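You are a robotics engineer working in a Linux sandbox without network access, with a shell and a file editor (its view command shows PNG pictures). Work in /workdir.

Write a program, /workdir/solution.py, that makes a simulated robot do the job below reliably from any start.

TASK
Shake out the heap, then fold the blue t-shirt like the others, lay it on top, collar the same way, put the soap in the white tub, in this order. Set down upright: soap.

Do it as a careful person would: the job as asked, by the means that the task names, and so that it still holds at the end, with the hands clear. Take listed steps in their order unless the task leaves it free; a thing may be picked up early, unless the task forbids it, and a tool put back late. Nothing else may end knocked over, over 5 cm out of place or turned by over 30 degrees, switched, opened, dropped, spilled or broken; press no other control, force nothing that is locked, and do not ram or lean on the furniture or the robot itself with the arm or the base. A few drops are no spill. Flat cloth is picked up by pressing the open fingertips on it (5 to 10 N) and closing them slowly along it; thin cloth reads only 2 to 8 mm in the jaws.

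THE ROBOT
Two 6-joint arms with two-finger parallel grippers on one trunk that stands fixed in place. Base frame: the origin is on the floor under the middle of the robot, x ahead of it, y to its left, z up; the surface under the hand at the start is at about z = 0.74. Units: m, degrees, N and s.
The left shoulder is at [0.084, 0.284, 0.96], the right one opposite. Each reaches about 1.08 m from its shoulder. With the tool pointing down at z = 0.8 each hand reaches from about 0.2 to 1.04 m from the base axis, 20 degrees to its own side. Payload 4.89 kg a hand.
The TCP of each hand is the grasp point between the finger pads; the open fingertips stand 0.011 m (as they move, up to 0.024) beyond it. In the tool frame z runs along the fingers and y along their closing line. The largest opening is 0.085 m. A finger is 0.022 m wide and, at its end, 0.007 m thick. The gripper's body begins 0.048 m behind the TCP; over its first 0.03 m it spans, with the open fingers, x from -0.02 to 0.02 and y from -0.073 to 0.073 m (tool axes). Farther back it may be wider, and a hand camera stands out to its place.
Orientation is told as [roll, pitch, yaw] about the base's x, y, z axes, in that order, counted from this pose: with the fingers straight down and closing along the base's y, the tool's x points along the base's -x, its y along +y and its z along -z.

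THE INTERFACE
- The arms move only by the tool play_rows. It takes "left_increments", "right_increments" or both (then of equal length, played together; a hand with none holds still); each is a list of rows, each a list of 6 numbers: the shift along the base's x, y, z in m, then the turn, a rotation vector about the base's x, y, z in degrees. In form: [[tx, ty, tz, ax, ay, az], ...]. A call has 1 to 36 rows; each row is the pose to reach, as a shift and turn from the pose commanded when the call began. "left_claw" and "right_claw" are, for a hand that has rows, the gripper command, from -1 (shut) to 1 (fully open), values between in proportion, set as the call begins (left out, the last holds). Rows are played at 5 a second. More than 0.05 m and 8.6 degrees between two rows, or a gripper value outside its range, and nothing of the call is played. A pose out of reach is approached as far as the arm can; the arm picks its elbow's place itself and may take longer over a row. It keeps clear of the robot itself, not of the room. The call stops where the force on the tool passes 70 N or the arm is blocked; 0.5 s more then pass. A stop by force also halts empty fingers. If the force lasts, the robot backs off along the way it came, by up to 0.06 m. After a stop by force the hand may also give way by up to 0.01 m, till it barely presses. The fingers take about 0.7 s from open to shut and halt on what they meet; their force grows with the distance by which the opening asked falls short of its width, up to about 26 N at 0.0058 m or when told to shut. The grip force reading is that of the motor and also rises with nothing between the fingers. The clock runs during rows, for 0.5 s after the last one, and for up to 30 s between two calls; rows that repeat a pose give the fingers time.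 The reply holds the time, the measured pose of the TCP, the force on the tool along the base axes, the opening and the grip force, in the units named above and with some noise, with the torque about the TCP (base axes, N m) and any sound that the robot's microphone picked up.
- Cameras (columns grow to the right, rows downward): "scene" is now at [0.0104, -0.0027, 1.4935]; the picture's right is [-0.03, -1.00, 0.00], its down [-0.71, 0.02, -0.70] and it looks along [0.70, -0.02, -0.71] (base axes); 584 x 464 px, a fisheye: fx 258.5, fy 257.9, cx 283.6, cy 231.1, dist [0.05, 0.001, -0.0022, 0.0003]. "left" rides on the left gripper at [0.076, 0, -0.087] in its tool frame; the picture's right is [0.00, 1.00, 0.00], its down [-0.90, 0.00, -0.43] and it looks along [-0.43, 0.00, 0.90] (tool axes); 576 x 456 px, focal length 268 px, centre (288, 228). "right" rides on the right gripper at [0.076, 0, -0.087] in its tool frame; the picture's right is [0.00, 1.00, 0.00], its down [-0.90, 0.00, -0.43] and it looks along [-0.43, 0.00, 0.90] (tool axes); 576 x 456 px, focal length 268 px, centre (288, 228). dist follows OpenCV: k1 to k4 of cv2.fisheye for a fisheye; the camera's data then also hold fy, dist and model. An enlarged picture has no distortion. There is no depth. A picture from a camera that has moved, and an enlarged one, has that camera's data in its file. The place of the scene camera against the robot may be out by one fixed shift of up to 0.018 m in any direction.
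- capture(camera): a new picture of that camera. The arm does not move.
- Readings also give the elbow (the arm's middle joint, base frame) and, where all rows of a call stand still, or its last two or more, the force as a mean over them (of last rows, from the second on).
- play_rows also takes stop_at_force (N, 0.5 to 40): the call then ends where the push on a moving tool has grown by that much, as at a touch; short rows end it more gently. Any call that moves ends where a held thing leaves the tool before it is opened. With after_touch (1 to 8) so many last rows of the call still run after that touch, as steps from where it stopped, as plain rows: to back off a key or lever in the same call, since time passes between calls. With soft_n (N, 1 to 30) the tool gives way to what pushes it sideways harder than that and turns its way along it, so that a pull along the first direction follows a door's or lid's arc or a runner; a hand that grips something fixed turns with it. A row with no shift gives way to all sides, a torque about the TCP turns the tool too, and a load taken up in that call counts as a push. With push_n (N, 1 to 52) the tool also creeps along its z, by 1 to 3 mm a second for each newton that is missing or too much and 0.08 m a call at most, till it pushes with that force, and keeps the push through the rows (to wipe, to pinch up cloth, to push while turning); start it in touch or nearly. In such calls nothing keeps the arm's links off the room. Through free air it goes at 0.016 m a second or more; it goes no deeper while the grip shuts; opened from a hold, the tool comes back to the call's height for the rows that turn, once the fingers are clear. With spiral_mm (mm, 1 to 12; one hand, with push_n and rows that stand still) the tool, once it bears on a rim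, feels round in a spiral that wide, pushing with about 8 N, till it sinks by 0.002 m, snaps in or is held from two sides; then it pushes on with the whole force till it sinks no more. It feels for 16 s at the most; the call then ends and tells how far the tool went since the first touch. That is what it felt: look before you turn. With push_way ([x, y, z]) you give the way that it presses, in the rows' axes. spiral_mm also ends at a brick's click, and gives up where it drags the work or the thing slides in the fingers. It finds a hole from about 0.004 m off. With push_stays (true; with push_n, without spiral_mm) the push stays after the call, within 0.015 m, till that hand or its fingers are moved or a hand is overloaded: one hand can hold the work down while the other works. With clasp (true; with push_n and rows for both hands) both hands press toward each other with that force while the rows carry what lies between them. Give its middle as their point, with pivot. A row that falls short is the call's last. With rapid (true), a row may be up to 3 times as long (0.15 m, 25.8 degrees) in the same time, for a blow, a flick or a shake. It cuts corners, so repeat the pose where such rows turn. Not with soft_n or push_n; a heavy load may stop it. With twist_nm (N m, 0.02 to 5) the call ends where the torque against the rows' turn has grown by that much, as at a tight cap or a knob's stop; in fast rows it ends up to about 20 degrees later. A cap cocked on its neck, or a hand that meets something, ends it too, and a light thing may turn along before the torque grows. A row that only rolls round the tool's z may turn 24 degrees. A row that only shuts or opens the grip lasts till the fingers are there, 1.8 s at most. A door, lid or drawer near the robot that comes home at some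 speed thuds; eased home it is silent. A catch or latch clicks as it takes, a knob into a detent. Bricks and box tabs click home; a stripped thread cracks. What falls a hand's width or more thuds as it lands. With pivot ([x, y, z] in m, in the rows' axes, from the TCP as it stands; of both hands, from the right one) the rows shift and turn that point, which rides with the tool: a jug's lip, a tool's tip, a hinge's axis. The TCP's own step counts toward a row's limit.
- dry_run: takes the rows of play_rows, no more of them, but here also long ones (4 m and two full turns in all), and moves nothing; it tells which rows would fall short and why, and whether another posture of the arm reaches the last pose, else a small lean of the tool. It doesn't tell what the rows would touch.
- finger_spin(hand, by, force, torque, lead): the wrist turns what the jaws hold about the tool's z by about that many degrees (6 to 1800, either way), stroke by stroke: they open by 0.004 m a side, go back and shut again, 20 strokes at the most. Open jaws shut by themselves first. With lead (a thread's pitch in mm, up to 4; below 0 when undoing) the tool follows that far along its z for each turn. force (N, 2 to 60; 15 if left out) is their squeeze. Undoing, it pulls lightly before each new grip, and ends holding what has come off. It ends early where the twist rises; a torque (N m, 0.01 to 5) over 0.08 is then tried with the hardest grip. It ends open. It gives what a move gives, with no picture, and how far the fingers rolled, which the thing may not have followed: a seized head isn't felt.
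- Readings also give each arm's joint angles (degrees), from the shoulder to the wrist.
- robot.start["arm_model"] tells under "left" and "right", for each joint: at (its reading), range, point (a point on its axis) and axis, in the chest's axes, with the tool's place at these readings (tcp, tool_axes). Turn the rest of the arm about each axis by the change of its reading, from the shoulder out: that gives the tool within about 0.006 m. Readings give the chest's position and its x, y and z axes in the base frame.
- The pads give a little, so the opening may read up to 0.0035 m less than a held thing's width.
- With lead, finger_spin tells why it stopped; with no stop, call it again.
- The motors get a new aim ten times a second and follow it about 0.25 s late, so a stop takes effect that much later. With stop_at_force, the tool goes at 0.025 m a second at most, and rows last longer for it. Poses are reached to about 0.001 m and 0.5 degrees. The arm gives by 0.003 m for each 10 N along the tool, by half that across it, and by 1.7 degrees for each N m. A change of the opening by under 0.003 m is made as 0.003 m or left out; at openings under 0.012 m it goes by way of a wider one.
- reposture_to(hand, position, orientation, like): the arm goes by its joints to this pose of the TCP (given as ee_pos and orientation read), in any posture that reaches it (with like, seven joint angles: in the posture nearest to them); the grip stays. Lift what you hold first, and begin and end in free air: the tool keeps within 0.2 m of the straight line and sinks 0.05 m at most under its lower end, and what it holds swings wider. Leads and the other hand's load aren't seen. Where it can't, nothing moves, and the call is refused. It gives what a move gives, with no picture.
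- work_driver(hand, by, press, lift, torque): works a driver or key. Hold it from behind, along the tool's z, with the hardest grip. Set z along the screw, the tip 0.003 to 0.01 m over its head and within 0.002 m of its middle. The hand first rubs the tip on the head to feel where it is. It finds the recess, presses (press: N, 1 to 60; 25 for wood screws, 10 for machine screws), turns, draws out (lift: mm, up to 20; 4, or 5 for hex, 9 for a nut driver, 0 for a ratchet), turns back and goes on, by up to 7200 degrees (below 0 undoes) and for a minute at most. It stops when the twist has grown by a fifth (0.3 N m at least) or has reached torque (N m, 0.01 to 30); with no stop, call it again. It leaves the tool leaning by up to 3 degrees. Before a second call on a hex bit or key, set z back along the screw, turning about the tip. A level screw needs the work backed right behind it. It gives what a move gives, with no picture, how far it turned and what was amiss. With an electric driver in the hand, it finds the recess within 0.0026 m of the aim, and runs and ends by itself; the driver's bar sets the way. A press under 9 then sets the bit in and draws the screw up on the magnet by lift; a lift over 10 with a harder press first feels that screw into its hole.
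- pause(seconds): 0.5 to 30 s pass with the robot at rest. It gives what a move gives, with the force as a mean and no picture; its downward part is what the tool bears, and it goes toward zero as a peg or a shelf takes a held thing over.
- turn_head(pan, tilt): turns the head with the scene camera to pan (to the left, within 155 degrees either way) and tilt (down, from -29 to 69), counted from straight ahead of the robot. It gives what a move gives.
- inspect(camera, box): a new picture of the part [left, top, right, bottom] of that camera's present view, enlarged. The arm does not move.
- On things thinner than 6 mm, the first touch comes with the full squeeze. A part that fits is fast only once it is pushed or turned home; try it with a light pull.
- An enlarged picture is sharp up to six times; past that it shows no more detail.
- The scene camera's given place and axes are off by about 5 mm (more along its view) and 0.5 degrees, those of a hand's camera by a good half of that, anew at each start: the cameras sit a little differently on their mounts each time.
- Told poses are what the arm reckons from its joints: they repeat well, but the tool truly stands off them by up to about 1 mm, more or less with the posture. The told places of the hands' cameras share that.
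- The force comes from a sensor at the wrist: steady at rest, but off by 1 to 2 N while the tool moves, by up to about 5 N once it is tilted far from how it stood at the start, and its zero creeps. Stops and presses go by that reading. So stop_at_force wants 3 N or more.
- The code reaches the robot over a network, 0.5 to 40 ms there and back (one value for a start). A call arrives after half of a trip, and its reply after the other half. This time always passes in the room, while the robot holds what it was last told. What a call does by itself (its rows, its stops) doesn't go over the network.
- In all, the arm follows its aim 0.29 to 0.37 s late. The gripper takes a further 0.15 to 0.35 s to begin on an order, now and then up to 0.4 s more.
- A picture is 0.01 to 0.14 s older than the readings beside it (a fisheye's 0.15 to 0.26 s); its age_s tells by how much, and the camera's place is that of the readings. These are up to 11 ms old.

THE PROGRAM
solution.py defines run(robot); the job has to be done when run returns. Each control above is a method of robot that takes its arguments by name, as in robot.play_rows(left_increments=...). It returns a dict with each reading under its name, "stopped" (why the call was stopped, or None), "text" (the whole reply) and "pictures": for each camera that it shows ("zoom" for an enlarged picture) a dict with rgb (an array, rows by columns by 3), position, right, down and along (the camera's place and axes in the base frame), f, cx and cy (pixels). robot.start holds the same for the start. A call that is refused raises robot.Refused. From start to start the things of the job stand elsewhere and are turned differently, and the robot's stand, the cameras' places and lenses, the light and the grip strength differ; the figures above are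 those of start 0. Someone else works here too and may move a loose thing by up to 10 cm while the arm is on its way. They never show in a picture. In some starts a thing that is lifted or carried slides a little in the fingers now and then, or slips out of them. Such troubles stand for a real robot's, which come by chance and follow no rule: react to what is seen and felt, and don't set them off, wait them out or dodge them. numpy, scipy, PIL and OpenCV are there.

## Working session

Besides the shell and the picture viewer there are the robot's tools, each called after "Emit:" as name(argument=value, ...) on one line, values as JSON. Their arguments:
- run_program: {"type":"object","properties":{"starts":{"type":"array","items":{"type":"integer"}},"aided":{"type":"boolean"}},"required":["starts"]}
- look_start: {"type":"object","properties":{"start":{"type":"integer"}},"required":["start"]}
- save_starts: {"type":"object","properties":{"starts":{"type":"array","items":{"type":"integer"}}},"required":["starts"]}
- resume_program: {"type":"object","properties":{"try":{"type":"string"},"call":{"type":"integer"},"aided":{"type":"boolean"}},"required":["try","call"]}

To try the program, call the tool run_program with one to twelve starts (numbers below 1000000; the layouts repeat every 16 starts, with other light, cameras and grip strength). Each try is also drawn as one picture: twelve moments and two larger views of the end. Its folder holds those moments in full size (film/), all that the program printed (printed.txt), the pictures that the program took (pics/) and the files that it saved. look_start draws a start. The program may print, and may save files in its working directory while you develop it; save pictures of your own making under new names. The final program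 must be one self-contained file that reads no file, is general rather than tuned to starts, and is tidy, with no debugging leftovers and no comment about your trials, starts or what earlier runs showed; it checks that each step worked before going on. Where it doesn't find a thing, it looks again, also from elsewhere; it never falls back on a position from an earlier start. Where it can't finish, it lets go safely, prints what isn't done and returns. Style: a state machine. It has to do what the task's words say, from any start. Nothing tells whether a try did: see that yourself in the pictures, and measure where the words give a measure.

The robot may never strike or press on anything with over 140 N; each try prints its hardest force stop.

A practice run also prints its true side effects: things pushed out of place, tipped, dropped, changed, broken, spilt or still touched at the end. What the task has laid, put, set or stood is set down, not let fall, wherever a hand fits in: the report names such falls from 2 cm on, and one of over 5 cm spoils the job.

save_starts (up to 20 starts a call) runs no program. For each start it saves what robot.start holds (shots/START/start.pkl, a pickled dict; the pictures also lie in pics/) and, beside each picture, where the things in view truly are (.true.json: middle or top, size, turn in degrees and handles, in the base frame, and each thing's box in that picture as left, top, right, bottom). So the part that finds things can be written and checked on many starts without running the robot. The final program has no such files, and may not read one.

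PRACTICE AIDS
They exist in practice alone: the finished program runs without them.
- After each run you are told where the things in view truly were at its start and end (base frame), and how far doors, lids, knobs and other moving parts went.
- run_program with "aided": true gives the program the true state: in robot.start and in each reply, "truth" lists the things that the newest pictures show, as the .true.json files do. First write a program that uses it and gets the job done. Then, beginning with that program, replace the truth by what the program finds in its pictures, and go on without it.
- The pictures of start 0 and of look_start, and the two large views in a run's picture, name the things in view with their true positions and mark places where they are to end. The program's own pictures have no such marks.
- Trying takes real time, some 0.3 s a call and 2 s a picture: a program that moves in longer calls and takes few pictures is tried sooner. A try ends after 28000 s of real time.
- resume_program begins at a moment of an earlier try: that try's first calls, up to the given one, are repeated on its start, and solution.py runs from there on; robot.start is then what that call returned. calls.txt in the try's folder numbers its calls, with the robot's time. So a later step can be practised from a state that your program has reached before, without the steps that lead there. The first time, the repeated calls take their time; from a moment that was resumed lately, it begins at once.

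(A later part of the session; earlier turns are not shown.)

```bash
cd /workdir; ls; ls dev | head -100; wc -l dev/parts/* dev/solution_054.py; diff -rq dev/parts dev/parts_054
```

```text
dev
pics
runs
shots
solution.py
start0
__pycache__
body.py
build.py
cal.py
cal_test.py
cast.npy
core.py
dry.py
dry2.py
dry3.py
dry4.py
ds.py
e1.py
e2.py
e3.py
ed.py
exp1.py
exp2.py
exp3.py
exp4.py
exp5.py
exp6.py
fake.py
fake2.py
judge.py
kin.py
lib.py
mont.py
old
parts
parts_036
parts_043
parts_044b
parts_049
parts_050
parts_051
parts_054
replay.py
rows.py
short.py
sol.py
solution_049.py
solution_050.py
solution_051.py
solution_054.py
summ.py
t_a.py
t_all.py
t_aug.py
t_aug2.py
t_cal2.py
t_cast.py
t_cast2.py
t_col.py
t_collar.py
t_cr.py
t_diff.py
t_exp.py
t_flat.py
t_free.py
t_gap.py
t_go.py
t_h2.py
t_head.py
t_hem.py
t_lay.py
t_layout.py
t_lq.py
t_lq2.py
t_out.py
t_p2.py
t_pack.py
t_pile.py
t_plan.py
t_pol.py
t_pre.py
t_press.py
t_s2.py
t_s3.py
t_s4.py
t_s5.py
t_s6.py
t_s7.py
t_side.py
t_sm.py
t_soap.py
t_span.py
t_st.py
t_tb.py
t_tub.py
t_white.py
t_why.py
t_why2.py
tail.py
v
viz.py
x1.py
x10.py
x11.py
x12.py
   175 dev/parts/10_geometry.py
   167 dev/parts/20_body.py
   218 dev/parts/30_sight.py
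   185 dev/parts/40_shirt.py
   197 dev/parts/50_work.py
   241 dev/parts/60_job.py
   205 dev/parts/70_fold.py
   138 dev/parts/80_soap.py
     2 dev/parts/90_run.py
  1481 dev/solution_054.py
  3009 total
Files dev/parts/10_geometry.py and dev/parts_054/10_geometry.py differ
Files dev/parts/30_sight.py and dev/parts_054/30_sight.py differ
Files dev/parts/60_job.py and dev/parts_054/60_job.py differ
Files dev/parts/80_soap.py and dev/parts_054/80_soap.py differ
```

```bash
cd /workdir/dev; diff -ru parts_054 parts
```

```text
diff -ru parts_054/10_geometry.py parts/10_geometry.py
--- parts_054/10_geometry.py	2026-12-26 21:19:22.930854192 +0000
+++ parts/10_geometry.py	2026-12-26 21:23:32.074818914 +0000
@@ -4,7 +4,7 @@
 A hand's pose is [x, y, height, yaw, lean x, lean y]: where its shut fingertips are,
 its turn about the fingers, and how far and which way the fingers point off plumb.
 """
-from contextlib import suppress
+from contextlib import contextmanager, suppress
 from dataclasses import dataclass, replace
 from functools import cache, partial
 from itertools import product, takewhile
@@ -168,5 +168,8 @@
 TUB = Box((0.30, 0.23, 0.075))
 DISH = Box((0.12, 0.07, 0.004))
 SOAP = Box((0.09, 0.03, 0.056), foot=0.004)
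+FLAT_SOAP = Box((0.09, 0.056, 0.03), foot=0.002)
+SOAP_ON_END = Box((0.056, 0.03, 0.09))
+ANY_SOAP = (SOAP, FLAT_SOAP, SOAP_ON_END)
 
 
diff -ru parts_054/30_sight.py parts/30_sight.py
--- parts_054/30_sight.py	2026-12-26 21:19:22.931157744 +0000
+++ parts/30_sight.py	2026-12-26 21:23:32.073655883 +0000
@@ -143,9 +143,9 @@
                    for v in starts[:3]), key=lambda f: f.cost)
         return replace(model, centre=fit.x[:2], yaw=wrap(fit.x[2], 180)), np.abs(fit.fun).mean()
 
-    def best_box(self, edges, model, tolerance, taper=0.0):
-        enough = 0.9 * sum(model.size[:2]) / self.grain
-        fits = [self.fit_box(edge, model, taper) for edge in edges[:6] if len(edge) > enough]
+    def best_box(self, edges, models, tolerance, taper=0.0):
+        fits = [self.fit_box(edge, model, taper) for edge, model in product(edges[:6], models)
+                if len(edge) > 0.9 * sum(model.size[:2]) / self.grain]
         box, misfit = min(fits, key=lambda f: f[1], default=(None, np.inf))
         return box if misfit < tolerance else None
 
@@ -182,7 +182,7 @@
         table = self.inside(hull_of(wood))
         pale = self.white | self.seen & ~self.wood & ~self.blue & ~self.teal & ~self.red & (self.rgb[..., 1] > 50)
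         outlines = self.blobs(opened(pale & table, round(0.02 / self.grain)), 0.035)
-        return self.best_box([o[self.beside(self.wood, o)] for o in outlines], TUB, 0.009, taper=0.02)
+        return self.best_box([o[self.beside(self.wood, o)] for o in outlines], [TUB], 0.009, taper=0.02)
 
     def soap_outlines(self, beyond, level=0.17):
         """Yellow patches of the soap's size on the table and off the shirt, whose print is yellow too."""
@@ -194,10 +194,16 @@
         hulls = [self.inside(hull_of(o)) for o in self.blobs(mask, 0.0016) if area_of(o) < 0.016]
         return [self.blobs(hull, 0)[0] for hull in hulls]
 
-    def find_soap(self, beyond, tolerance=0.004):
-        """The soap, if it stands upright farther out than that x."""
+    def find_soap(self, beyond, tolerance=0.004, models=(SOAP,)):
+        """The soap, if it stands like one of the models farther out than that x."""
         outlines = [o for level in (0.11, 0.17, 0.26) for o in self.soap_outlines(beyond, level)[:2]]
-        return self.best_box(outlines, SOAP, tolerance)
+        return self.best_box(outlines, models, tolerance)
+
+    def top_of_label(self, soap):
+        """The way to the top of the soap that lies flat: the small print runs below its name."""
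+        grid = np.stack(np.meshgrid(np.linspace(-0.025, 0.025, 51), np.linspace(0.012, 0.019, 8)), -1)
+        ink = [-self.sample(self.rgb[..., 0], soap.centre + grid * (1, side) @ soap.axes).mean() for side in (1, -1)]
+        return soap.axes[1] * np.sign(ink[1] - ink[0])
 
     def find_table_edge(self, beyond):
         """The x of the table's near edge: where the wood ends, short of a place known to be on it."""
diff -ru parts_054/60_job.py parts/60_job.py
--- parts_054/60_job.py	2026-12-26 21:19:22.931505455 +0000
+++ parts/60_job.py	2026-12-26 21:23:32.075976435 +0000
@@ -12,9 +12,11 @@
         self.steps_done = 0
         self.history = []
         self.shirt = self.frame = self.packet = self.plan = self.move = None
+        self.soap_top = AHEAD
         self.checks = {self.draw: self.examine, self.spread: self.examine, self.retrieve: self.examine,
                        self.smooth: self.examine, self.fold_side: self.check_strip, self.fold_half: self.check_packet,
-                       self.stack: self.check_stack, self.align: self.check_stack, self.move_soap: self.check_soap}
+                       self.stack: self.check_stack, self.align: self.check_stack,
+                       self.move_soap: self.check_soap, self.tip_soap: self.check_soap}
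 
     def run(self):
         """Goes from state to state until the job is done or has been tried for long enough."""
diff -ru parts_054/80_soap.py parts/80_soap.py
--- parts_054/80_soap.py	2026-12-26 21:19:22.931954874 +0000
+++ parts/80_soap.py	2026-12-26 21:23:32.074645465 +0000
@@ -5,7 +5,11 @@
         hand = "left" if place[1] > self.lane - 0.02 else "right"
         for shift in ((-0.06, 0.0), (0.0, SIDE[hand] * 0.04)):
             self.travel({hand: self.overlook(hand, place + shift, 0.28), OTHER[hand]: self.away(OTHER[hand])})
-            soap = View(self.body.capture(hand), place, (0.17, 0.17), grain=0.001).find_soap(self.edge)
+            picture = self.body.capture(hand)
+            soap = View(picture, place, (0.17, 0.17), grain=0.001).find_soap(self.edge, models=ANY_SOAP)
+            if soap and soap.size == FLAT_SOAP.size:
+                close = self.body.enlarge(hand, picture, soap.centre, (0.06, 0.06))
+                self.soap_top = View(close, soap.centre, (0.06, 0.06), soap.top, 0.0005).top_of_label(soap)
             if soap:
                 return soap
         return None
@@ -32,40 +36,71 @@
         self.tub = self.find_tub()
         self.soap = self.find_soap()
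         self.choose_lane()
-        if self.tub.distance(np.c_[self.soap.corners(), np.zeros(4) - 1]).max() < -0.015:
-            self.steps_done = 4
-            return None
-        return self.move_soap
+        if self.soap.size != SOAP.size:
+            return self.tip_soap if length(self.soap.centre - self.spot(0.2)) < 0.12 else self.move_soap
+        if not self.soap_in_tub():
+            return self.move_soap
+        self.steps_done = 4
+        return None
+
+    def soap_in_tub(self):
+        return self.tub.distance(np.c_[self.soap.corners(), np.zeros(4) - 1]).max() < -0.015
 
     def move_soap(self):
-        """Carries the soap into the tub, or as far as the middle of the table for the other hand to take it on."""
-        body, soap = self.body, self.soap
-        grip = Grip(soap.centre, soap.axes[1], 0, slew=0, floor=0.026)
+        """Carries the soap into the tub, or to the middle of the table to be righted or taken on by the other hand."""
+        soap = self.soap
+        grip = Grip(soap.centre, soap.axes[1], 0, slew=0, floor=max(soap.top - 0.034, 0.02))
+        opening, obstacles = min(soap.size[1] + 0.04, WIDE), self.obstacles()[:3 if self.soap_in_tub() else 4]
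         options = [(cost + 5 * (h == "left"), h, p)
-                   for h in HANDS for cost, p in self.pinch_poses(h, grip, 0.07, self.obstacles()[:-2])]
+                   for h in HANDS for cost, p in self.pinch_poses(h, grip, opening, obstacles)]
         if not options:
             raise Trouble("the soap cannot be reached")
         _, hand, p = min(options, key=lambda option: option[0])
-        self.travel({hand: backed(p, 0.1), OTHER[hand]: self.away(OTHER[hand])}, 0.07)
-        seen = View(body.capture(hand), soap.centre, (0.1, 0.1), grain=0.001).find_soap(self.edge)
+        self.travel({hand: backed(p, 0.1), OTHER[hand]: self.away(OTHER[hand])}, opening)
+        seen = View(self.body.capture(hand), soap.centre, (0.1, 0.1), grain=0.001).find_soap(self.edge, models=[soap])
         if seen is None or length(seen.centre - soap.centre) > 0.012 or abs(wrap(seen.yaw - soap.yaw, 180)) > 12:
             raise Trouble("the soap is no longer where it was")
-        p = shifted(p, seen.centre - soap.centre)
+        with self.holding_soap(hand, shifted(p, seen.centre - soap.centre)) as held:
+            self.carry_soap(hand, held)
+
+    def tip_soap(self):
+        """Gives the toppled soap a quarter turn: from flat onto an end, and from there onto its foot."""
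+        soap, options = self.soap, []
+        ways = [way for way in (soap.axes[0], -soap.axes[0]) if soap.size == FLAT_SOAP.size or way @ self.soap_top <= 0]
+        for hand, way, flip in product(HANDS, ways, (0, 180)):
+            twist = wrap(angle_of(way) + flip - MIDDLE_YAW[hand])
+            to_foot = np.array([soap.size[2] - 0.018, soap.size[0] - 0.026])
+            path = [pose(soap.centre + (soap.size[0] / 2 - to_foot[1]) * way, to_foot @ heading(turn),
+                         MIDDLE_YAW[hand] + twist, (45 - turn) * way) for turn in (0, 30, 60, 90)]
+            if all(self.body.arms[hand].slack(backed(p, 0.1)) > 0.015 and hand_points(p, WIDE)[10:, 2].min() > 0.015
+                   for p in path):
+                options.append((abs(twist), hand, path))
+        if not options:
+            raise Trouble("the soap cannot be righted")
+        _, hand, path = min(options, key=lambda option: option[0])
+        self.travel({hand: backed(path[0], 0.1), OTHER[hand]: self.away(OTHER[hand])}, min(soap.size[1] + 0.04, WIDE))
+        with self.holding_soap(hand, path[0]):
+            self.carry([{hand: shifted(p, 0, 0.015)} for p in path], 0.1)
+
+    @contextmanager
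+    def holding_soap(self, hand, p):
+        """Grips the soap at that pose; whatever happens while it is held, it is then set down."""
+        body = self.body
         body.move({hand: [backed(p, 0.055)]}, 0.2)
         if body.move({hand: [p]}, 0.08, stop_at_force=4):
             body.move({hand: [backed(p, 0.1)]}, 0.12)
             raise Trouble("a finger came down on something")
         body.stay([hand], 1, 0.0)
         try:
-            if abs(body.opening(hand) - SOAP.size[1]) > 0.006:
+            if abs(body.opening(hand) - self.soap.size[1]) > 0.006:
                 raise Trouble("the hand does not hold the soap")
-            self.carry_soap(hand, body.pose(hand))
+            yield body.pose(hand)
         finally:
-            self.soap = replace(soap, centre=body.pose(hand)[:2])
+            self.soap = replace(self.soap, centre=body.pose(hand)[:2])
             self.set_down(hand)
 
     def soap_goal(self, hand, held, *places):
-        """The least turned pose with the soap upright at the first of these places that is in reach; or None."""
+        """The least turned pose with the soap level at the first of these places that is in reach; or None."""
         for place, turn in product(places, sorted(range(-180, 181, 15), key=abs)):
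             p = pose(place, held[2], held[3] + turn, length(held[4:]) * heading(angle_of(held[4:]) + turn))
             if abs(p[3] - MIDDLE_YAW[hand]) < 150 and self.body.arms[hand].slack(p) > 0.015:
@@ -74,16 +109,17 @@
 
     def carry_soap(self, hand, held):
         """Takes the soap over the tub's rim and down inside; where that cannot be done, to the middle of the table."""
-        low, over_dish, over, tub = 0.018, 0.04, TUB.top + 0.035, self.tub
+        low, over, tub = 0.018, TUB.top + 0.035, self.tub
         gate = self.soap_goal(hand, held, *(self.spot(depth) for depth in np.arange(held[0] - self.edge, 0, -0.03)))
         relay = self.soap_goal(hand, held, *(self.spot(depth) for depth in (0.25, 0.2, 0.15)))
         if gate is None or relay is None:
-            raise Trouble("the soap cannot be carried upright")
+            raise Trouble("the soap cannot be carried level")
         goal = self.soap_goal(hand, held, *(tub.centre + shift * unit(gate[:2] - tub.centre) for shift in (0, 0.03)))
-        past = held + (gate - held) * DISH.size[0] / max(DISH.size[0], length(gate[:2] - held[:2]))
-        way = [(held, over_dish), (held, over_dish), (past, over_dish), (past, low), (gate, low)]
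+        lift, stretch = (over, 1.0) if self.soap_in_tub() else (0.04, DISH.size[0])
+        past = held + (gate - held) * stretch / max(stretch, length(gate[:2] - held[:2]))
+        way = [(held, lift), (held, lift), (past, lift), (past, low), (gate, low)]
         self.carry([{hand: shifted(p, 0, rise)} for p, rise in way], [0.1, 0.1, 0.15, 0.15, 0.15])
-        if goal is not None:
+        if goal is not None and self.soap.size == SOAP.size:
             self.carry([{hand: shifted(p, 0, over)} for p in (gate, gate, goal)], 0.15)
             self.body.move({hand: [shifted(goal, 0, low)]}, 0.1, stop_at_force=4)
             if self.body.pose(hand)[2] < goal[2] + TUB.top / 2:
```

```bash
cd /workdir/dev; cat parts/10_geometry.py parts/20_body.py
```

```text
"""Shake out the blue t-shirt, fold it, lay it on the pile and put the soap in the white tub.

Places are in the base frame (m, degrees); a height is counted from the table top.
A hand's pose is [x, y, height, yaw, lean x, lean y]: where its shut fingertips are,
its turn about the fingers, and how far and which way the fingers point off plumb.
"""
from contextlib import contextmanager, suppress
from dataclasses import dataclass, replace
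from functools import cache, partial
from itertools import product, takewhile

import cv2
import numpy as np
from scipy.ndimage import gaussian_filter1d, map_coordinates, maximum_filter1d
from scipy.optimize import least_squares

HANDS = ("left", "right")
SIDE = {"left": 1, "right": -1}
OTHER = {"left": "right", "right": "left"}
TABLE_Z = 0.74
TABLE_DEPTH = 0.7
TABLE_PLAN = ((0.75, 0.05), (0.45, 0.8))      # middle and half size of the area that the table can stand in
UP = np.array([0.0, 0.0, 1.0])
AHEAD = np.array([1.0, 0.0])

TIP = 0.024                                   # shut fingertips beyond the TCP
WIDE = 0.085                                  # largest opening
EMPTY = 0.0009                                # shut jaws that read less hold nothing
OUTWARD_YAW = {"left": -90, "right": 90}      # jaws closing along x, camera outward
MIDDLE_YAW = {"left": -16, "right": 35}       # middle of the wrist's range
ARM_GAP = 0.04                                # least room planned between the two arms
CLEAR = 0.11                                  # height at which fingertips pass over everything

SHIRT_LENGTH, HEM_WIDTH, NECK_WIDTH = 0.488, 0.315, 0.11
UPPER_LENGTH, UPPER_AREA = 0.4, 0.147         # of the shirt from its neck down, with the sleeves spread
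COLLAR_LINE = ((0, 0.02, 0.04, 0.055, 0.07, 0.15),          # offset from the neck's middle
               (0.013, 0.012, 0.007, 0, 0.012, 0.043))      # how far the outline lies below the collar's tips
COLLAR_JUT = 0.006                            # by this the collar's tips stand out on a neatly folded shirt
SUN_DEPTH = 0.143                             # from the collar's tips to the middle of the print


class Trouble(Exception):
    """A step did not go as planned."""


# ---------------------------------------------------------------- geometry

def length(v):
    return np.linalg.norm(v, axis=-1)


def unit(v):
    v = np.asarray(v, float)
    return v / (length(v)[..., None] + 1e-12)


def perp(v):
    """The vector turned a quarter turn to the left."""
    return np.stack([-v[..., 1], v[..., 0]], -1)


def heading(degrees):
    return np.stack([np.cos(np.radians(degrees)), np.sin(np.radians(degrees))], -1)


def angle_of(v):
    return np.degrees(np.arctan2(v[..., 1], v[..., 0]))


def wrap(degrees, period=360):
    return (degrees + period / 2) % period - period / 2


def turn_to_level(left, right):
    """The turn that brings two places level with each other, the first on the left."""
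    return wrap(90 - angle_of(left - right))


def at(xy, height):
    return np.array([xy[0], xy[1], TABLE_Z + height])


def spin(x, y, z):
    """The matrix of a rotation vector in degrees."""
    return cv2.Rodrigues(np.radians([x, y, z], dtype=float))[0]


def spin_vector(matrix):
    return np.degrees(cv2.Rodrigues(matrix)[0].ravel())


def pose(xy, height, yaw, lean=(0, 0)):
    return np.array([xy[0], xy[1], height, yaw, lean[0], lean[1]], float)


def raised(p, height):
    return pose(p, height, p[3], p[4:])


def shifted(p, by, rise=0.0):
    return pose(p[:2] + by, p[2] + rise, p[3], p[4:])


def backed(p, by):
    """The pose drawn back along the fingers."""
    back = by * rotation(p)[:, 2]
    return shifted(p, back[:2], back[2])


def arc(start, goal, height, end, lean):
    """Poses that turn pinched cloth over onto the goal; the fingers end pointing back at the crease."""
    step = goal - start[:2]
    return [pose(start[:2] + step * (t + np.sin(np.pi * t / 2) ** 2) / 2, height * np.sin(np.pi * t) + end * t,
                 start[3], (1 - t) * start[4:] - t * lean * unit(step)) for t in np.linspace(0, 1, 7)[1:]]


def rotation(p):
    return spin(p[5], -p[4], 0) @ spin(0, 0, p[3])


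def tool(p):
    """The TCP and the rotation of a pose."""
    turn = rotation(p)
    return at(p, p[2]) + TIP * turn[:, 2], turn


def hand_points(p, opening):
    """Outermost points of the fingers, the gripper, its camera and the wrist, as x, y, height."""
    slabs = [(-0.011, 0.011, opening / 2 + 0.007, 0.013 * (opening / WIDE) ** 2.3),
             (-0.018, 0.018, opening / 4 + 0.045, 0.055),
             (-0.02, 0.02, 0.073, 0.075),
             (-0.1, 0.04, 0.028, 0.095),
             (-0.1, 0.04, 0.04, 0.135),
             (-0.055, 0.055, 0.055, 0.21)]
    points = [(x, y, z) for back, front, half, z in slabs for x in (back, front) for y in np.linspace(-half, half, 5)]
    return p[:3] + np.array(points) @ rotation(p).T


@dataclass
class Box:
    """An upright box on the table; its length runs along its yaw."""
    size: tuple
    foot: float = 0.0
    centre: np.ndarray = None
    yaw: float = 0.0

    @property
    def top(self):
        return self.foot + self.size[2]

    @property
    def axes(self):
        return heading(np.array([self.yaw, self.yaw + 90]))

    def corners(self):
        signs = np.array([(1, 1), (-1, 1), (-1, -1), (1, -1)])
        return self.centre + signs * self.size[:2] / 2 @ self.axes

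    def distance(self, points):
        """How far each of the points (x, y, height) is outside; below zero inside."""
        flat = np.abs((points[:, :2] - self.centre) @ self.axes.T) - np.array(self.size[:2]) / 2
        out = np.c_[flat, points[:, 2] - self.top]
        return length(np.maximum(out, 0)) + np.minimum(out.max(1), 0)


TRAY = Box((0.30, 0.26, 0.012))
PILE = Box((0.24, 0.21, 0.015), foot=0.03)
TUB = Box((0.30, 0.23, 0.075))
DISH = Box((0.12, 0.07, 0.004))
SOAP = Box((0.09, 0.03, 0.056), foot=0.004)
FLAT_SOAP = Box((0.09, 0.056, 0.03), foot=0.002)
SOAP_ON_END = Box((0.056, 0.03, 0.09))
ANY_SOAP = (SOAP, FLAT_SOAP, SOAP_ON_END)


# ---------------------------------------------------------------- the robot

class Arm:
    """Reach and outline of one arm, from the robot's own model."""

    def __init__(self, model, chest):
        joints = np.array(model["point"]) + chest
        axis = unit(model["axis"][1])
        fingers = np.array(model["tool_axes"][2])
        hand = np.array(model["tcp"]) + chest - joints[5]
        self.base = joints[0]
        self.upper, self.fore = (length(v - (v @ axis) * axis)
                                 for v in (joints[3] - joints[1], joints[4] - joints[3]))
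        self.offset = (joints[5] - joints[0]) @ axis
        self.hand = hand @ fingers
        self.link = length(hand - self.hand * fingers)

    def wrist(self, p):
        """The forearm's end, the two wrist bends and the TCP, seen from the shoulder."""
        tcp, turn = tool(p)
        x, y, z = turn[:, 2]
        outer = tcp + self.hand * turn[:, 2] - self.base
        pan = np.arctan2(outer[1], outer[0]) - np.arcsin(np.clip(self.offset / np.hypot(*outer[:2]), -1, 1))
        s, c = np.sin(pan), np.cos(pan)
        inner = outer - self.link * unit([c * z, s * z, -c * x - s * y])
        normal = np.array([-s, c, 0])
        return inner - (inner @ normal) * normal, inner, outer, tcp - self.base

    def slack(self, p):
        """How much reach is left at this pose."""
        return self.upper + self.fore - length(self.wrist(p)[0])

    def nearest(self, y):
        """The least x at which the hand can work at table height without the arm meeting the body."""
        return max(0.27, self.base[0] + np.sqrt(max(0.0, 0.31 ** 2 - (y - self.base[1]) ** 2)))

    def fit(self, p):
        """The same fingertip place, with the fingers leaning outward as far as the reach asks."""
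        step = np.r_[0, 0, 0, 0, 2 * unit(p[:2] - self.base[:2])]
        slack = self.slack(p)
        while slack < 0.01 and length(p[4:]) < 62:
            better = self.slack(p + step)
            if better <= slack:
                break
            p, slack = p + step, better
        return p

    def balls(self, p):
        """Balls that together fill the links and the hand, as x, y, z, radius."""
        fore, inner, outer, tcp = self.wrist(p)
        way, aside, turn = unit(fore), unit(inner - fore), rotation(p)
        span = min(length(fore), self.upper + self.fore - 1e-4)
        along = (self.upper ** 2 - self.fore ** 2 + span ** 2) / (2 * span)
        elbow = along * way + np.sqrt(self.upper ** 2 - along ** 2) * unit(UP - way * way[2])
        links = [(0.137 * aside, elbow + 0.137 * aside, 0.062), (elbow + 0.18 * aside, elbow, 0.058),
                 (elbow, fore, 0.041), (fore, inner, 0.04), (inner + 0.04 * unit(inner - outer), outer, 0.04),
                 (outer + 0.04 * turn[:, 2], tcp, 0.035),
                 (tcp + turn @ (0, -0.06, 0.08), tcp + turn @ (0, 0.06, 0.08), 0.015),
                 (tcp + turn @ (-0.09, 0, 0.11), tcp + turn @ (0, 0, 0.11), 0.012)]
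        return np.concatenate([np.linspace([*a + self.base, r], [*b + self.base, r], 2 + int(length(b - a) / 0.04))
                               for a, b, r in links])


def room_between(a, b):
    return (length(a[:, None, :3] - b[:, :3]) - a[:, None, 3] - b[:, 3]).min()


class Body:
    """Moves the hands through poses and takes pictures."""

    def __init__(self, robot):
        self.robot = robot
        self.now = dict(robot.start)
        chest = np.array(robot.start["chest position"])
        self.arms = {h: Arm(robot.start["arm_model"][h], chest) for h in HANDS}

    def call(self, name, **arguments):
        try:
            reply = getattr(self.robot, name)(**arguments)
        except self.robot.Refused as refusal:
            raise Trouble(f"{name} was refused: {refusal}") from None
        self.now.update(reply)
        return reply

    def opening(self, hand):
        return self.now[hand + "_opening"]

    def push(self, hand):
        """How hard the hand bears down."""
        return self.now[hand + "_wrist_force"][2]

    def pose(self, hand):
        """The hand's pose by the latest readings."""
        roll, pitch, yaw = self.now[hand + "_orientation"]
        turn = spin(0, 0, yaw) @ spin(0, pitch, 0) @ spin(roll, 0, 0)
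        fingers = -turn[:, 2]
        lean = unit(fingers[:2]) * np.degrees(np.arccos(np.clip(-fingers[2], -1, 1)))
        yaw = angle_of((spin(-lean[1], lean[0], 0) @ turn)[:2, 0])
        tip = self.now[hand + "_ee_pos"] + TIP * fingers
        return pose(tip, tip[2] - TABLE_Z, MIDDLE_YAW[hand] + wrap(yaw - MIDDLE_YAW[hand]), lean)

    def gap(self, poses):
        """The room between the arms; a hand without a pose stays where it is."""
        return room_between(*(self.arms[h].balls(poses[h] if h in poses else self.pose(h)) for h in HANDS))

    def rows(self, paths, speed):
        """The poses of the hands, five a second, through the waypoints of their paths."""
        def between(a, b, pace):
            step = b - a
            far = (length(step[:, :3]) + TIP * np.radians(length(step[:, 4:]))).max()
            count = max(far / (0.199 * pace), length(step[:, 3:]).max() / (33 * max(pace, 0.25)), 0.5)
            return np.linspace(a, b, int(np.ceil(count)) + 1)[1:]

        count = max(map(len, paths.values()))
        keys = np.stack([[self.pose(h), *path, *path[-1:] * (count - len(path))] for h, path in paths.items()], 1)
        rows = [keys[0]]
        for a, b, pace in zip(keys, keys[1:], np.broadcast_to(speed, count)):
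            for row in between(a, b, pace):
                fitted = np.array([self.arms[h].fit(p) for h, p in zip(paths, row)])
                rows.extend(between(rows[-1], fitted, 0.25 if pace <= 0.25 else 0.75))
        return np.array(rows)

    def move(self, paths, speed=0.25, opening=None, rest=0, **options):
        """Plays the hands' paths together. Returns whether the touch that was asked for ended them."""
        rows = self.rows(paths, speed)
        gaps = [self.gap(dict(zip(paths, row))) for row in rows]
        if min(gaps) < min(ARM_GAP / 3, gaps[0] - 0.003):
            raise Trouble("the arms would meet")
        rows = np.concatenate([rows, *[rows[-1:]] * rest])
        if np.max(speed) > 0.25:
            options["rapid"] = True
        for first in range(0, len(rows) - 1, 36):
            arguments = dict(options)
            for k, hand in enumerate(paths):
                origin, turn = tool(rows[first, k])
                arguments[hand + "_increments"] = [np.r_[p - origin, spin_vector(r @ turn.T)].tolist()
                                                   for p, r in map(tool, rows[first + 1:first + 37, k])]
                if first == 0 and opening is not None:
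                    arguments[hand + "_claw"] = 2 * opening / WIDE - 1
            reply = self.call("play_rows", **arguments)
            if reply["stopped"] and "stop_at_force" in options and "arm" not in reply["stopped"]:
                return True
            if reply["stopped"] or any("out of reach" in key for key in reply):
                raise Trouble(f"a move ended early: {reply['stopped'] or 'out of reach'}")
        return False

    def stay(self, hands, rows=1, opening=None, **options):
        """Holds the hands in place, to work the jaws or to press."""
        for hand in hands:
            options[hand + "_increments"] = [[0.0] * 6] * rows
            if opening is not None:
                options[hand + "_claw"] = 2 * opening / WIDE - 1
        self.call("play_rows", **options)

    def capture(self, camera):
        return self.call("capture", camera=camera)["pictures"][camera]

    def enlarge(self, camera, picture, centre, half):
        """A close picture of the stretch of table around a place, framed in a plain one."""
        corners = [at(centre + np.multiply(half, signs), h) for signs in product((-1, 1), repeat=2) for h in (0, 0.06)]
        pixels = project(picture, np.array(corners))
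        limit = np.array(picture["rgb"].shape[1::-1])
        low = np.clip(pixels.min(0), 0, limit - 40)
        high = np.clip(pixels.max(0), low + 40, limit)
        return self.call("inspect", camera=camera, box=[int(v) for v in (*low, *high)])["pictures"]["zoom"]
```

```bash
cd /workdir/dev; cat parts/50_work.py parts/80_soap.py; cat x15.py; cat build.py
```

```text
# ---------------------------------------------------------------- working at the table

@dataclass
class Grip:
    """Where and how something is to be taken."""
    place: np.ndarray       # between the fingertips
    inward: np.ndarray      # the jaws close along this line
    yaw: float              # of the two yaws that do so, the one nearer to this is taken
    scoop: float = 0.0      # lean of the fingers toward inward
    slew: float = 90.0      # how far the closing line may be turned to gain reach or room
    floor: float = 0.0      # height of the fingertips


class Bench:
    """What stands on the table, and the hand movements that all the steps share."""

    def __init__(self, robot):
        self.body = Body(robot)
        self.edge = self.pile = self.soap = self.tub = None
        self.lane = 0.0

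    def obstacles(self):
        wall = Box((0.2, 4.0, 1.0), centre=np.array([self.edge + TABLE_DEPTH + 0.1, 0.0]))
        tray = replace(TRAY, centre=self.pile.centre, yaw=self.pile.yaw)
        dish = replace(DISH, centre=self.soap.centre, yaw=self.soap.yaw)
        return [wall, tray, self.pile, self.tub, dish, self.soap]

    def room(self, points, obstacles=None):
        return min(box.distance(points).min() for box in obstacles or self.obstacles())

    def free_span(self, near, far):
        """The right and left ends of the bare table between the tub and the pile, over that stretch of x."""
        xs, ys = np.arange(self.edge + near, self.edge + far, 0.02), np.arange(-0.4, 0.6, 0.005)
        places = np.array([(x, y, 0.0) for y in ys for x in xs])
        _, tray, _, tub, dish, _ = self.obstacles()
        right, left = (np.any(blocked.reshape(len(ys), -1), axis=1) for blocked in
                       (tub.distance(places) < 0.01, (tray.distance(places) < 0) | (dish.distance(places) < 0.015)))
        return ys[right].max(initial=-0.4), ys[left & (ys > ys[right].max(initial=-0.4))].min(initial=0.6)

    def choose_lane(self):
        """The y of the strip of table on which the shirt is worked: with room for the sleeves and for the body."""
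        lanes = np.arange(-0.1, 0.3, 0.005)
        spare = np.min([np.minimum(lanes - right, left - lanes) - half for (right, left), half in
                        ((self.free_span(0.08, 0.26), 0.26), (self.free_span(0.26, 0.52), 0.2))], 0)
        self.lane = float(lanes[(np.minimum(spare, 0) - 0.1 * np.abs(lanes - 0.03)).argmax()])

    def spot(self, depth, aside=0.0):
        return np.array([self.edge + depth, self.lane + aside])

    def overlook(self, hand, place, height):
        """The pose from which a hand's camera sees down on a place."""
        return pose(place - [0, SIDE[hand] * 0.02], height, OUTWARD_YAW[hand])

    def parked(self, hand):
        return self.overlook(hand, self.pile.centre if hand == "left" else self.tub.centre, 0.42)

    def away(self, hand):
        return pose((0.48, SIDE[hand] * 0.7), 0.4, OUTWARD_YAW[hand])

    def travel(self, goals, opening=WIDE, then=None):
        """Takes the hands up, over to their goals and on to the poses of then; one by one if they would meet."""
        body = self.body
        starts = {h: body.pose(h) for h in goals}
        lifts = {h: raised(p, max(p[2], CLEAR)) for h, p in starts.items()}
        overs = {h: raised(p, max(p[2], CLEAR)) for h, p in goals.items()}
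        orders = [[overs]] + [[{**lifts, first: overs[first]}, overs] for first in goals if len(goals) > 1]

        def tightest(order):
            stops = [lifts, *order]
            return min(body.gap({h: body.arms[h].fit(a[h] + t * (b[h] - a[h])) for h in goals})
                       for a, b in zip(stops, stops[1:]) for t in np.linspace(0.1, 0.9, 9))

        order = orders[0] if tightest(orders[0]) > ARM_GAP else max(orders, key=tightest)
        stops, speeds = [lifts, *order, goals], [0.4, *[0.6] * len(order), 0.4]
        if then:
            stops, speeds = [*stops, {**goals, **then}], [*speeds, 0.2]
        body.move({h: [stop[h] for stop in stops] for h in goals}, speeds, opening, rest=0 if then else 1)

    def pinch_poses(self, hand, grip, opening, obstacles=None):
        """Poses for a pinch that are in reach and clear of other things, each with its awkwardness."""
        arm, obstacles, found = self.body.arms[hand], obstacles or self.obstacles(), []
        slews = [s for s in range(-75, 91, 15) if abs(s) <= grip.slew]
        options = sorted((0.6 * abs(slew) + abs(tilt) + 2 * abs(tip), slew, tilt, tip)
                         for slew, tilt, tip in product(slews, range(-45, 46, 9), (-7, 0, 7)))
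        for cost, slew, tilt, tip in options:
            closing = heading(angle_of(grip.inward) + slew)
            yaw = grip.yaw + wrap(angle_of(closing) - 90 - grip.yaw, 180)
            p = pose(grip.place, 0, yaw, tilt * heading(yaw) + (grip.scoop + tip) * closing)
            if abs(yaw - MIDDLE_YAW[hand]) > 155 or arm.slack(raised(p, grip.floor + 0.03)) < 0.015:
                continue
            points = hand_points(p, opening)
            tips, body = points[:10], points[10:]
            p[2] = grip.floor - tips[:, 2].min()
            points[:, 2] += p[2]
            on_table = body[body[:, 0] > self.edge - 0.02]
            if self.room(body, obstacles) > 0.018 and self.room(tips, obstacles) > 0.002 \
                    and on_table[:, 2].min(initial=1) > 0.015:
                found.append((cost, p))
        return found[:80]

    def plan_pinch(self, *choices, opening, onward=lambda hand, p: []):
        """Of several choices of grips, the least awkward poses that keep the arms apart, also on their onward way."""
        plans = []
        for grips in choices:
            found = [self.pinch_poses(h, grip, opening) for h, grip in grips.items()]
            plans += [(sum(cost for cost, _ in pick), {h: p for h, (_, p) in zip(grips, pick)})
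                      for pick in product(*found)]

        @cache
        def sweep(hand, p):
            arm, p = self.body.arms[hand], np.array(p)
            return [arm.balls(arm.fit(q)) for q in (raised(backed(p, 0.08), CLEAR), p, *onward(hand, p))]

        for _, poses in sorted(plans, key=lambda plan: plan[0])[:2500]:
            if len(poses) == 1 or all(room_between(*balls) > ARM_GAP
                                      for balls in zip(*(sweep(h, tuple(p)) for h, p in poses.items()))):
                return poses
        return None

    def pinch(self, poses, opening, force=7, thickness=0.008):
        """Presses the open fingertips on the cloth and shuts them along it; an empty hand tries again farther in."""
        body = self.body
        if poses is None:
            raise Trouble("the cloth cannot be reached where it should be pinched")
        self.travel({h: backed(poses[h], 0.08) if h in poses else self.parked(h) for h in HANDS}, opening,
                    then={h: backed(p, thickness) for h, p in poses.items()})
        empty = poses
        for attempt in range(3):
            if attempt:
                body.move({h: [backed(poses[h], 0.025)] for h in empty}, 0.1, opening, rest=3)
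                poses = {h: shifted(p, 0.008 * self.shirt.inward(p[:2])) for h, p in poses.items()}
                body.move({h: [backed(poses[h], thickness)] for h in empty}, 0.1)
            for rows in (3 + round(thickness / 0.003), 5, 5):
                body.stay(empty, rows, push_n=force)
                if all(body.pose(h)[2] < poses[h][2] + 0.002 or body.push(h) > force - 1 for h in empty):
                    break
            body.stay(empty, 1, 0.0, push_n=force)
            empty = [h for h in poses if body.opening(h) < EMPTY]
            if not empty:
                return {h: body.pose(h) for h in poses}
        raise Trouble("the fingers do not get hold of the cloth")

    def check_hold(self, hands):
        if any(self.body.opening(h) < EMPTY for h in hands):
            raise Trouble("a hand does not hold the cloth")

    def carry(self, stops, speed=0.25, **options):
        """Moves the holding hands through stops, each a pose for every one of them, and checks the hold."""
        self.body.move({h: [stop[h] for stop in stops] for h in stops[0]}, speed, **options)
        self.check_hold(stops[0])

    def comb(self, ways, opening=0.025, far=0.03):
        """Lets go and strokes on, so that the cloth that stood between the fingers lies down."""
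        self.body.stay(ways, 1, opening)
        poses = {h: self.body.pose(h) for h in ways}
        self.body.move({h: [shifted(p, far * ways[h], 0.004), shifted(p, (far + 0.02) * ways[h], 0.06)]
                        for h, p in poses.items()}, [0.1, 0.25])

    def stroke(self, paths, speed):
        """Runs the shut fingertips along their paths over the cloth, and lifts them off."""
        starts = {h: path[0] for h, path in paths.items()}
        self.travel({h: raised(p, 0.06) for h, p in starts.items()}, 0.0, then=starts)
        self.body.move({h: [*path[1:], raised(path[-1], 0.05)] for h, path in paths.items()},
                       [speed] * (max(map(len, paths.values())) - 1) + [0.25])

    def shake(self, stop):
        low = {h: raised(p, p[2] - 0.1) for h, p in stop.items()}
        self.carry([low, low, stop, stop] * 2, 0.6, rest=1)

    def look(self):
        """Sees the shirt in the lane from above, and where the things beside it stand by now."""
        body = self.body
        self.travel({"left": pose(self.spot(0.2, 0.07), 0.46, OUTWARD_YAW["left"]), "right": self.parked("right")})
        self.tub = View(body.capture("right"), self.tub.centre, (0.32, 0.32), grain=0.003).find_tub() or self.tub
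        picture = body.capture("left")
        self.soap = View(picture, self.soap.centre, (0.2, 0.2), grain=0.002).find_soap(self.edge, 0.002) or self.soap
        view = View(body.enlarge("left", picture, self.spot(0.28), (0.3, 0.27)), self.spot(0.28), (0.34, 0.33))
        self.choose_lane()
        return view.find_shirt(self.edge - 0.025)

    def look_at_pile(self, height):
        above = self.overlook("left", self.pile.centre + [0.03, 0.0], 0.46)
        self.travel({"left": above, "right": self.parked("right")})
        close = self.body.enlarge("left", self.body.capture("left"), self.pile.centre, (0.22, 0.22))
        return View(close, self.pile.centre, (0.25, 0.25), height, 0.001)

    def look_around(self):
        """Views of the whole table: from the head with the arms out of the way, then from above each half."""
        self.travel({h: self.away(h) for h in HANDS})
        for pan, tilt in ((0, 45), (25, 40), (-25, 40), (0, 30)):
            self.body.call("turn_head", pan=pan, tilt=tilt)
            yield View(self.body.capture("scene"), *TABLE_PLAN, grain=0.003)
        self.travel({h: self.overlook(h, np.array([0.62, SIDE[h] * 0.35]), 0.5) for h in HANDS})
        for hand in HANDS:
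            yield View(self.body.capture(hand), *TABLE_PLAN, grain=0.003)


    # ------------------------------------------------------------ the soap

    def see_soap(self, place):
        """The soap as a hand's camera sees it from above and aside of that place; or None."""
        hand = "left" if place[1] > self.lane - 0.02 else "right"
        for shift in ((-0.06, 0.0), (0.0, SIDE[hand] * 0.04)):
            self.travel({hand: self.overlook(hand, place + shift, 0.28), OTHER[hand]: self.away(OTHER[hand])})
            picture = self.body.capture(hand)
            soap = View(picture, place, (0.17, 0.17), grain=0.001).find_soap(self.edge, models=ANY_SOAP)
            if soap and soap.size == FLAT_SOAP.size:
                close = self.body.enlarge(hand, picture, soap.centre, (0.06, 0.06))
                self.soap_top = View(close, soap.centre, (0.06, 0.06), soap.top, 0.0005).top_of_label(soap)
            if soap:
                return soap
        return None

    def find_soap(self):
        soap = self.see_soap(self.soap.centre)
        if soap:
            return soap
        for outline in [o for view in self.look_around() for o in view.soap_outlines(self.edge)][:3]:
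            soap = self.see_soap(outline.mean(0))
            if soap:
                return soap
        raise Trouble("the soap is not in view")

    def find_tub(self):
        self.travel({"left": self.away("left"), "right": self.parked("right")})
        tub = View(self.body.capture("right"), self.tub.centre, (0.32, 0.32), grain=0.003).find_tub()
        tub = tub or next(filter(None, (view.find_tub() for view in self.look_around())), None)
        if tub is None:
            raise Trouble("the white tub is not in view")
        return tub

    def check_soap(self):
        self.tub = self.find_tub()
        self.soap = self.find_soap()
        self.choose_lane()
        if self.soap.size != SOAP.size:
            return self.tip_soap if length(self.soap.centre - self.spot(0.2)) < 0.12 else self.move_soap
        if not self.soap_in_tub():
            return self.move_soap
        self.steps_done = 4
        return None

    def soap_in_tub(self):
        return self.tub.distance(np.c_[self.soap.corners(), np.zeros(4) - 1]).max() < -0.015

    def move_soap(self):
        """Carries the soap into the tub, or to the middle of the table to be righted or taken on by the other hand."""
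        soap = self.soap
        grip = Grip(soap.centre, soap.axes[1], 0, slew=0, floor=max(soap.top - 0.034, 0.02))
        opening, obstacles = min(soap.size[1] + 0.04, WIDE), self.obstacles()[:3 if self.soap_in_tub() else 4]
        options = [(cost + 5 * (h == "left"), h, p)
                   for h in HANDS for cost, p in self.pinch_poses(h, grip, opening, obstacles)]
        if not options:
            raise Trouble("the soap cannot be reached")
        _, hand, p = min(options, key=lambda option: option[0])
        self.travel({hand: backed(p, 0.1), OTHER[hand]: self.away(OTHER[hand])}, opening)
        seen = View(self.body.capture(hand), soap.centre, (0.1, 0.1), grain=0.001).find_soap(self.edge, models=[soap])
        if seen is None or length(seen.centre - soap.centre) > 0.012 or abs(wrap(seen.yaw - soap.yaw, 180)) > 12:
            raise Trouble("the soap is no longer where it was")
        with self.holding_soap(hand, shifted(p, seen.centre - soap.centre)) as held:
            self.carry_soap(hand, held)

    def tip_soap(self):
        """Gives the toppled soap a quarter turn: from flat onto an end, and from there onto its foot."""
        soap, options = self.soap, []
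        ways = [way for way in (soap.axes[0], -soap.axes[0]) if soap.size == FLAT_SOAP.size or way @ self.soap_top <= 0]
        for hand, way, flip in product(HANDS, ways, (0, 180)):
            twist = wrap(angle_of(way) + flip - MIDDLE_YAW[hand])
            to_foot = np.array([soap.size[2] - 0.018, soap.size[0] - 0.026])
            path = [pose(soap.centre + (soap.size[0] / 2 - to_foot[1]) * way, to_foot @ heading(turn),
                         MIDDLE_YAW[hand] + twist, (45 - turn) * way) for turn in (0, 30, 60, 90)]
            if all(self.body.arms[hand].slack(backed(p, 0.1)) > 0.015 and hand_points(p, WIDE)[10:, 2].min() > 0.015
                   for p in path):
                options.append((abs(twist), hand, path))
        if not options:
            raise Trouble("the soap cannot be righted")
        _, hand, path = min(options, key=lambda option: option[0])
        self.travel({hand: backed(path[0], 0.1), OTHER[hand]: self.away(OTHER[hand])}, min(soap.size[1] + 0.04, WIDE))
        with self.holding_soap(hand, path[0]):
            self.carry([{hand: shifted(p, 0, 0.015)} for p in path], 0.1)

    @contextmanager
    def holding_soap(self, hand, p):
        """Grips the soap at that pose; whatever happens while it is held, it is then set down."""
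        body = self.body
        body.move({hand: [backed(p, 0.055)]}, 0.2)
        if body.move({hand: [p]}, 0.08, stop_at_force=4):
            body.move({hand: [backed(p, 0.1)]}, 0.12)
            raise Trouble("a finger came down on something")
        body.stay([hand], 1, 0.0)
        try:
            if abs(body.opening(hand) - self.soap.size[1]) > 0.006:
                raise Trouble("the hand does not hold the soap")
            yield body.pose(hand)
        finally:
            self.soap = replace(self.soap, centre=body.pose(hand)[:2])
            self.set_down(hand)

    def soap_goal(self, hand, held, *places):
        """The least turned pose with the soap level at the first of these places that is in reach; or None."""
        for place, turn in product(places, sorted(range(-180, 181, 15), key=abs)):
            p = pose(place, held[2], held[3] + turn, length(held[4:]) * heading(angle_of(held[4:]) + turn))
            if abs(p[3] - MIDDLE_YAW[hand]) < 150 and self.body.arms[hand].slack(p) > 0.015:
                return p
        return None

    def carry_soap(self, hand, held):
        """Takes the soap over the tub's rim and down inside; where that cannot be done, to the middle of the table."""
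        low, over, tub = 0.018, TUB.top + 0.035, self.tub
        gate = self.soap_goal(hand, held, *(self.spot(depth) for depth in np.arange(held[0] - self.edge, 0, -0.03)))
        relay = self.soap_goal(hand, held, *(self.spot(depth) for depth in (0.25, 0.2, 0.15)))
        if gate is None or relay is None:
            raise Trouble("the soap cannot be carried level")
        goal = self.soap_goal(hand, held, *(tub.centre + shift * unit(gate[:2] - tub.centre) for shift in (0, 0.03)))
        lift, stretch = (over, 1.0) if self.soap_in_tub() else (0.04, DISH.size[0])
        past = held + (gate - held) * stretch / max(stretch, length(gate[:2] - held[:2]))
        way = [(held, lift), (held, lift), (past, lift), (past, low), (gate, low)]
        self.carry([{hand: shifted(p, 0, rise)} for p, rise in way], [0.1, 0.1, 0.15, 0.15, 0.15])
        if goal is not None and self.soap.size == SOAP.size:
            self.carry([{hand: shifted(p, 0, over)} for p in (gate, gate, goal)], 0.15)
            self.body.move({hand: [shifted(goal, 0, low)]}, 0.1, stop_at_force=4)
            if self.body.pose(hand)[2] < goal[2] + TUB.top / 2:
                return
            self.carry([{hand: shifted(p, 0, over)} for p in (goal, goal, relay)], 0.15)
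        self.carry([{hand: shifted(relay, 0, low)}], 0.15)

    def set_down(self, hand):
        """Lowers what the hand holds till it stands, lets go and rises."""
        body = self.body
        if body.opening(hand) > 0.016:
            body.move({hand: [raised(body.pose(hand), 0.004)]}, 0.02, stop_at_force=4)
        body.stay([hand], 1, min(body.opening(hand) + 0.025, WIDE))
        body.move({hand: [backed(body.pose(hand), 0.1)]}, 0.12)


def topple(job, sign):
    s = job.find_soap(); way = s.axes[1] * sign
    hand = 'left' if s.centre[1] > 0 else 'right'
    yaw = MIDDLE_YAW[hand] + wrap(angle_of(way) - MIDDLE_YAW[hand], 180)
    a = pose(s.centre - 0.04 * way, 0.047, yaw)
    job.travel({hand: raised(a, 0.12), OTHER[hand]: job.away(OTHER[hand])}, 0.0, then={hand: a})
    job.body.move({hand: [shifted(a, 0.058 * way), shifted(a, 0.058 * way, 0.08)]}, [0.06, 0.2])
def main(robot):
    job = Job(robot); job.MOST_ACTIONS = 8; job.MOST_TROUBLES = 4
    job.survey(); job.steps_done = 3; n = startno()
    sh = job.shirt = job.look()
    held = job.pinch(job.plan_pinch({'left': Grip(sh.middle(), AHEAD, -90)}, opening=0.06), 0.06, thickness=0.03)['left']
    job.carry([{'left': raised(held, 0.4)}, {'left': pose(job.pile.centre - [0.02, 0], 0.4, -90)}, {'left': pose(job.pile.centre - [0.02, 0], 0.1, -90)}], 0.4)
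    job.body.stay(['left'], 1, 0.06)
    case = n % 3
    if case == 0:
        job.check_soap(); goal = job.soap_goal
        job.soap_goal = lambda h, held, *pl: None if length(pl[0] - job.tub.centre) < 0.001 else goal(h, held, *pl)
        job.move_soap(); job.soap_goal = goal
    if case == 1:
        while job.check_soap(): job.move_soap()
    topple(job, 1 if n // 3 % 2 else -1)
    print('TOPPLED', case)
    go(job, job.check_soap)
import sys,glob
# build.py [final] : parts -> dev/sol.py ; solution.py = sol (+ dev tail unless final)
src=''.join(open(f).read() for f in sorted(glob.glob('/workdir/dev/parts/[1-9]*.py'))).rstrip()+'\n'
open('/workdir/dev/sol.py','w').write(src)
if 'final' in sys.argv: open('/workdir/solution.py','w').write(src)
else:
    tail=open('/workdir/dev/tail.py').read()
    for a in sys.argv[1:]: tail+='\n'+open(f'/workdir/dev/{a}.py').read()
    open('/workdir/solution.py','w').write(src+'\n\n'+tail)
```

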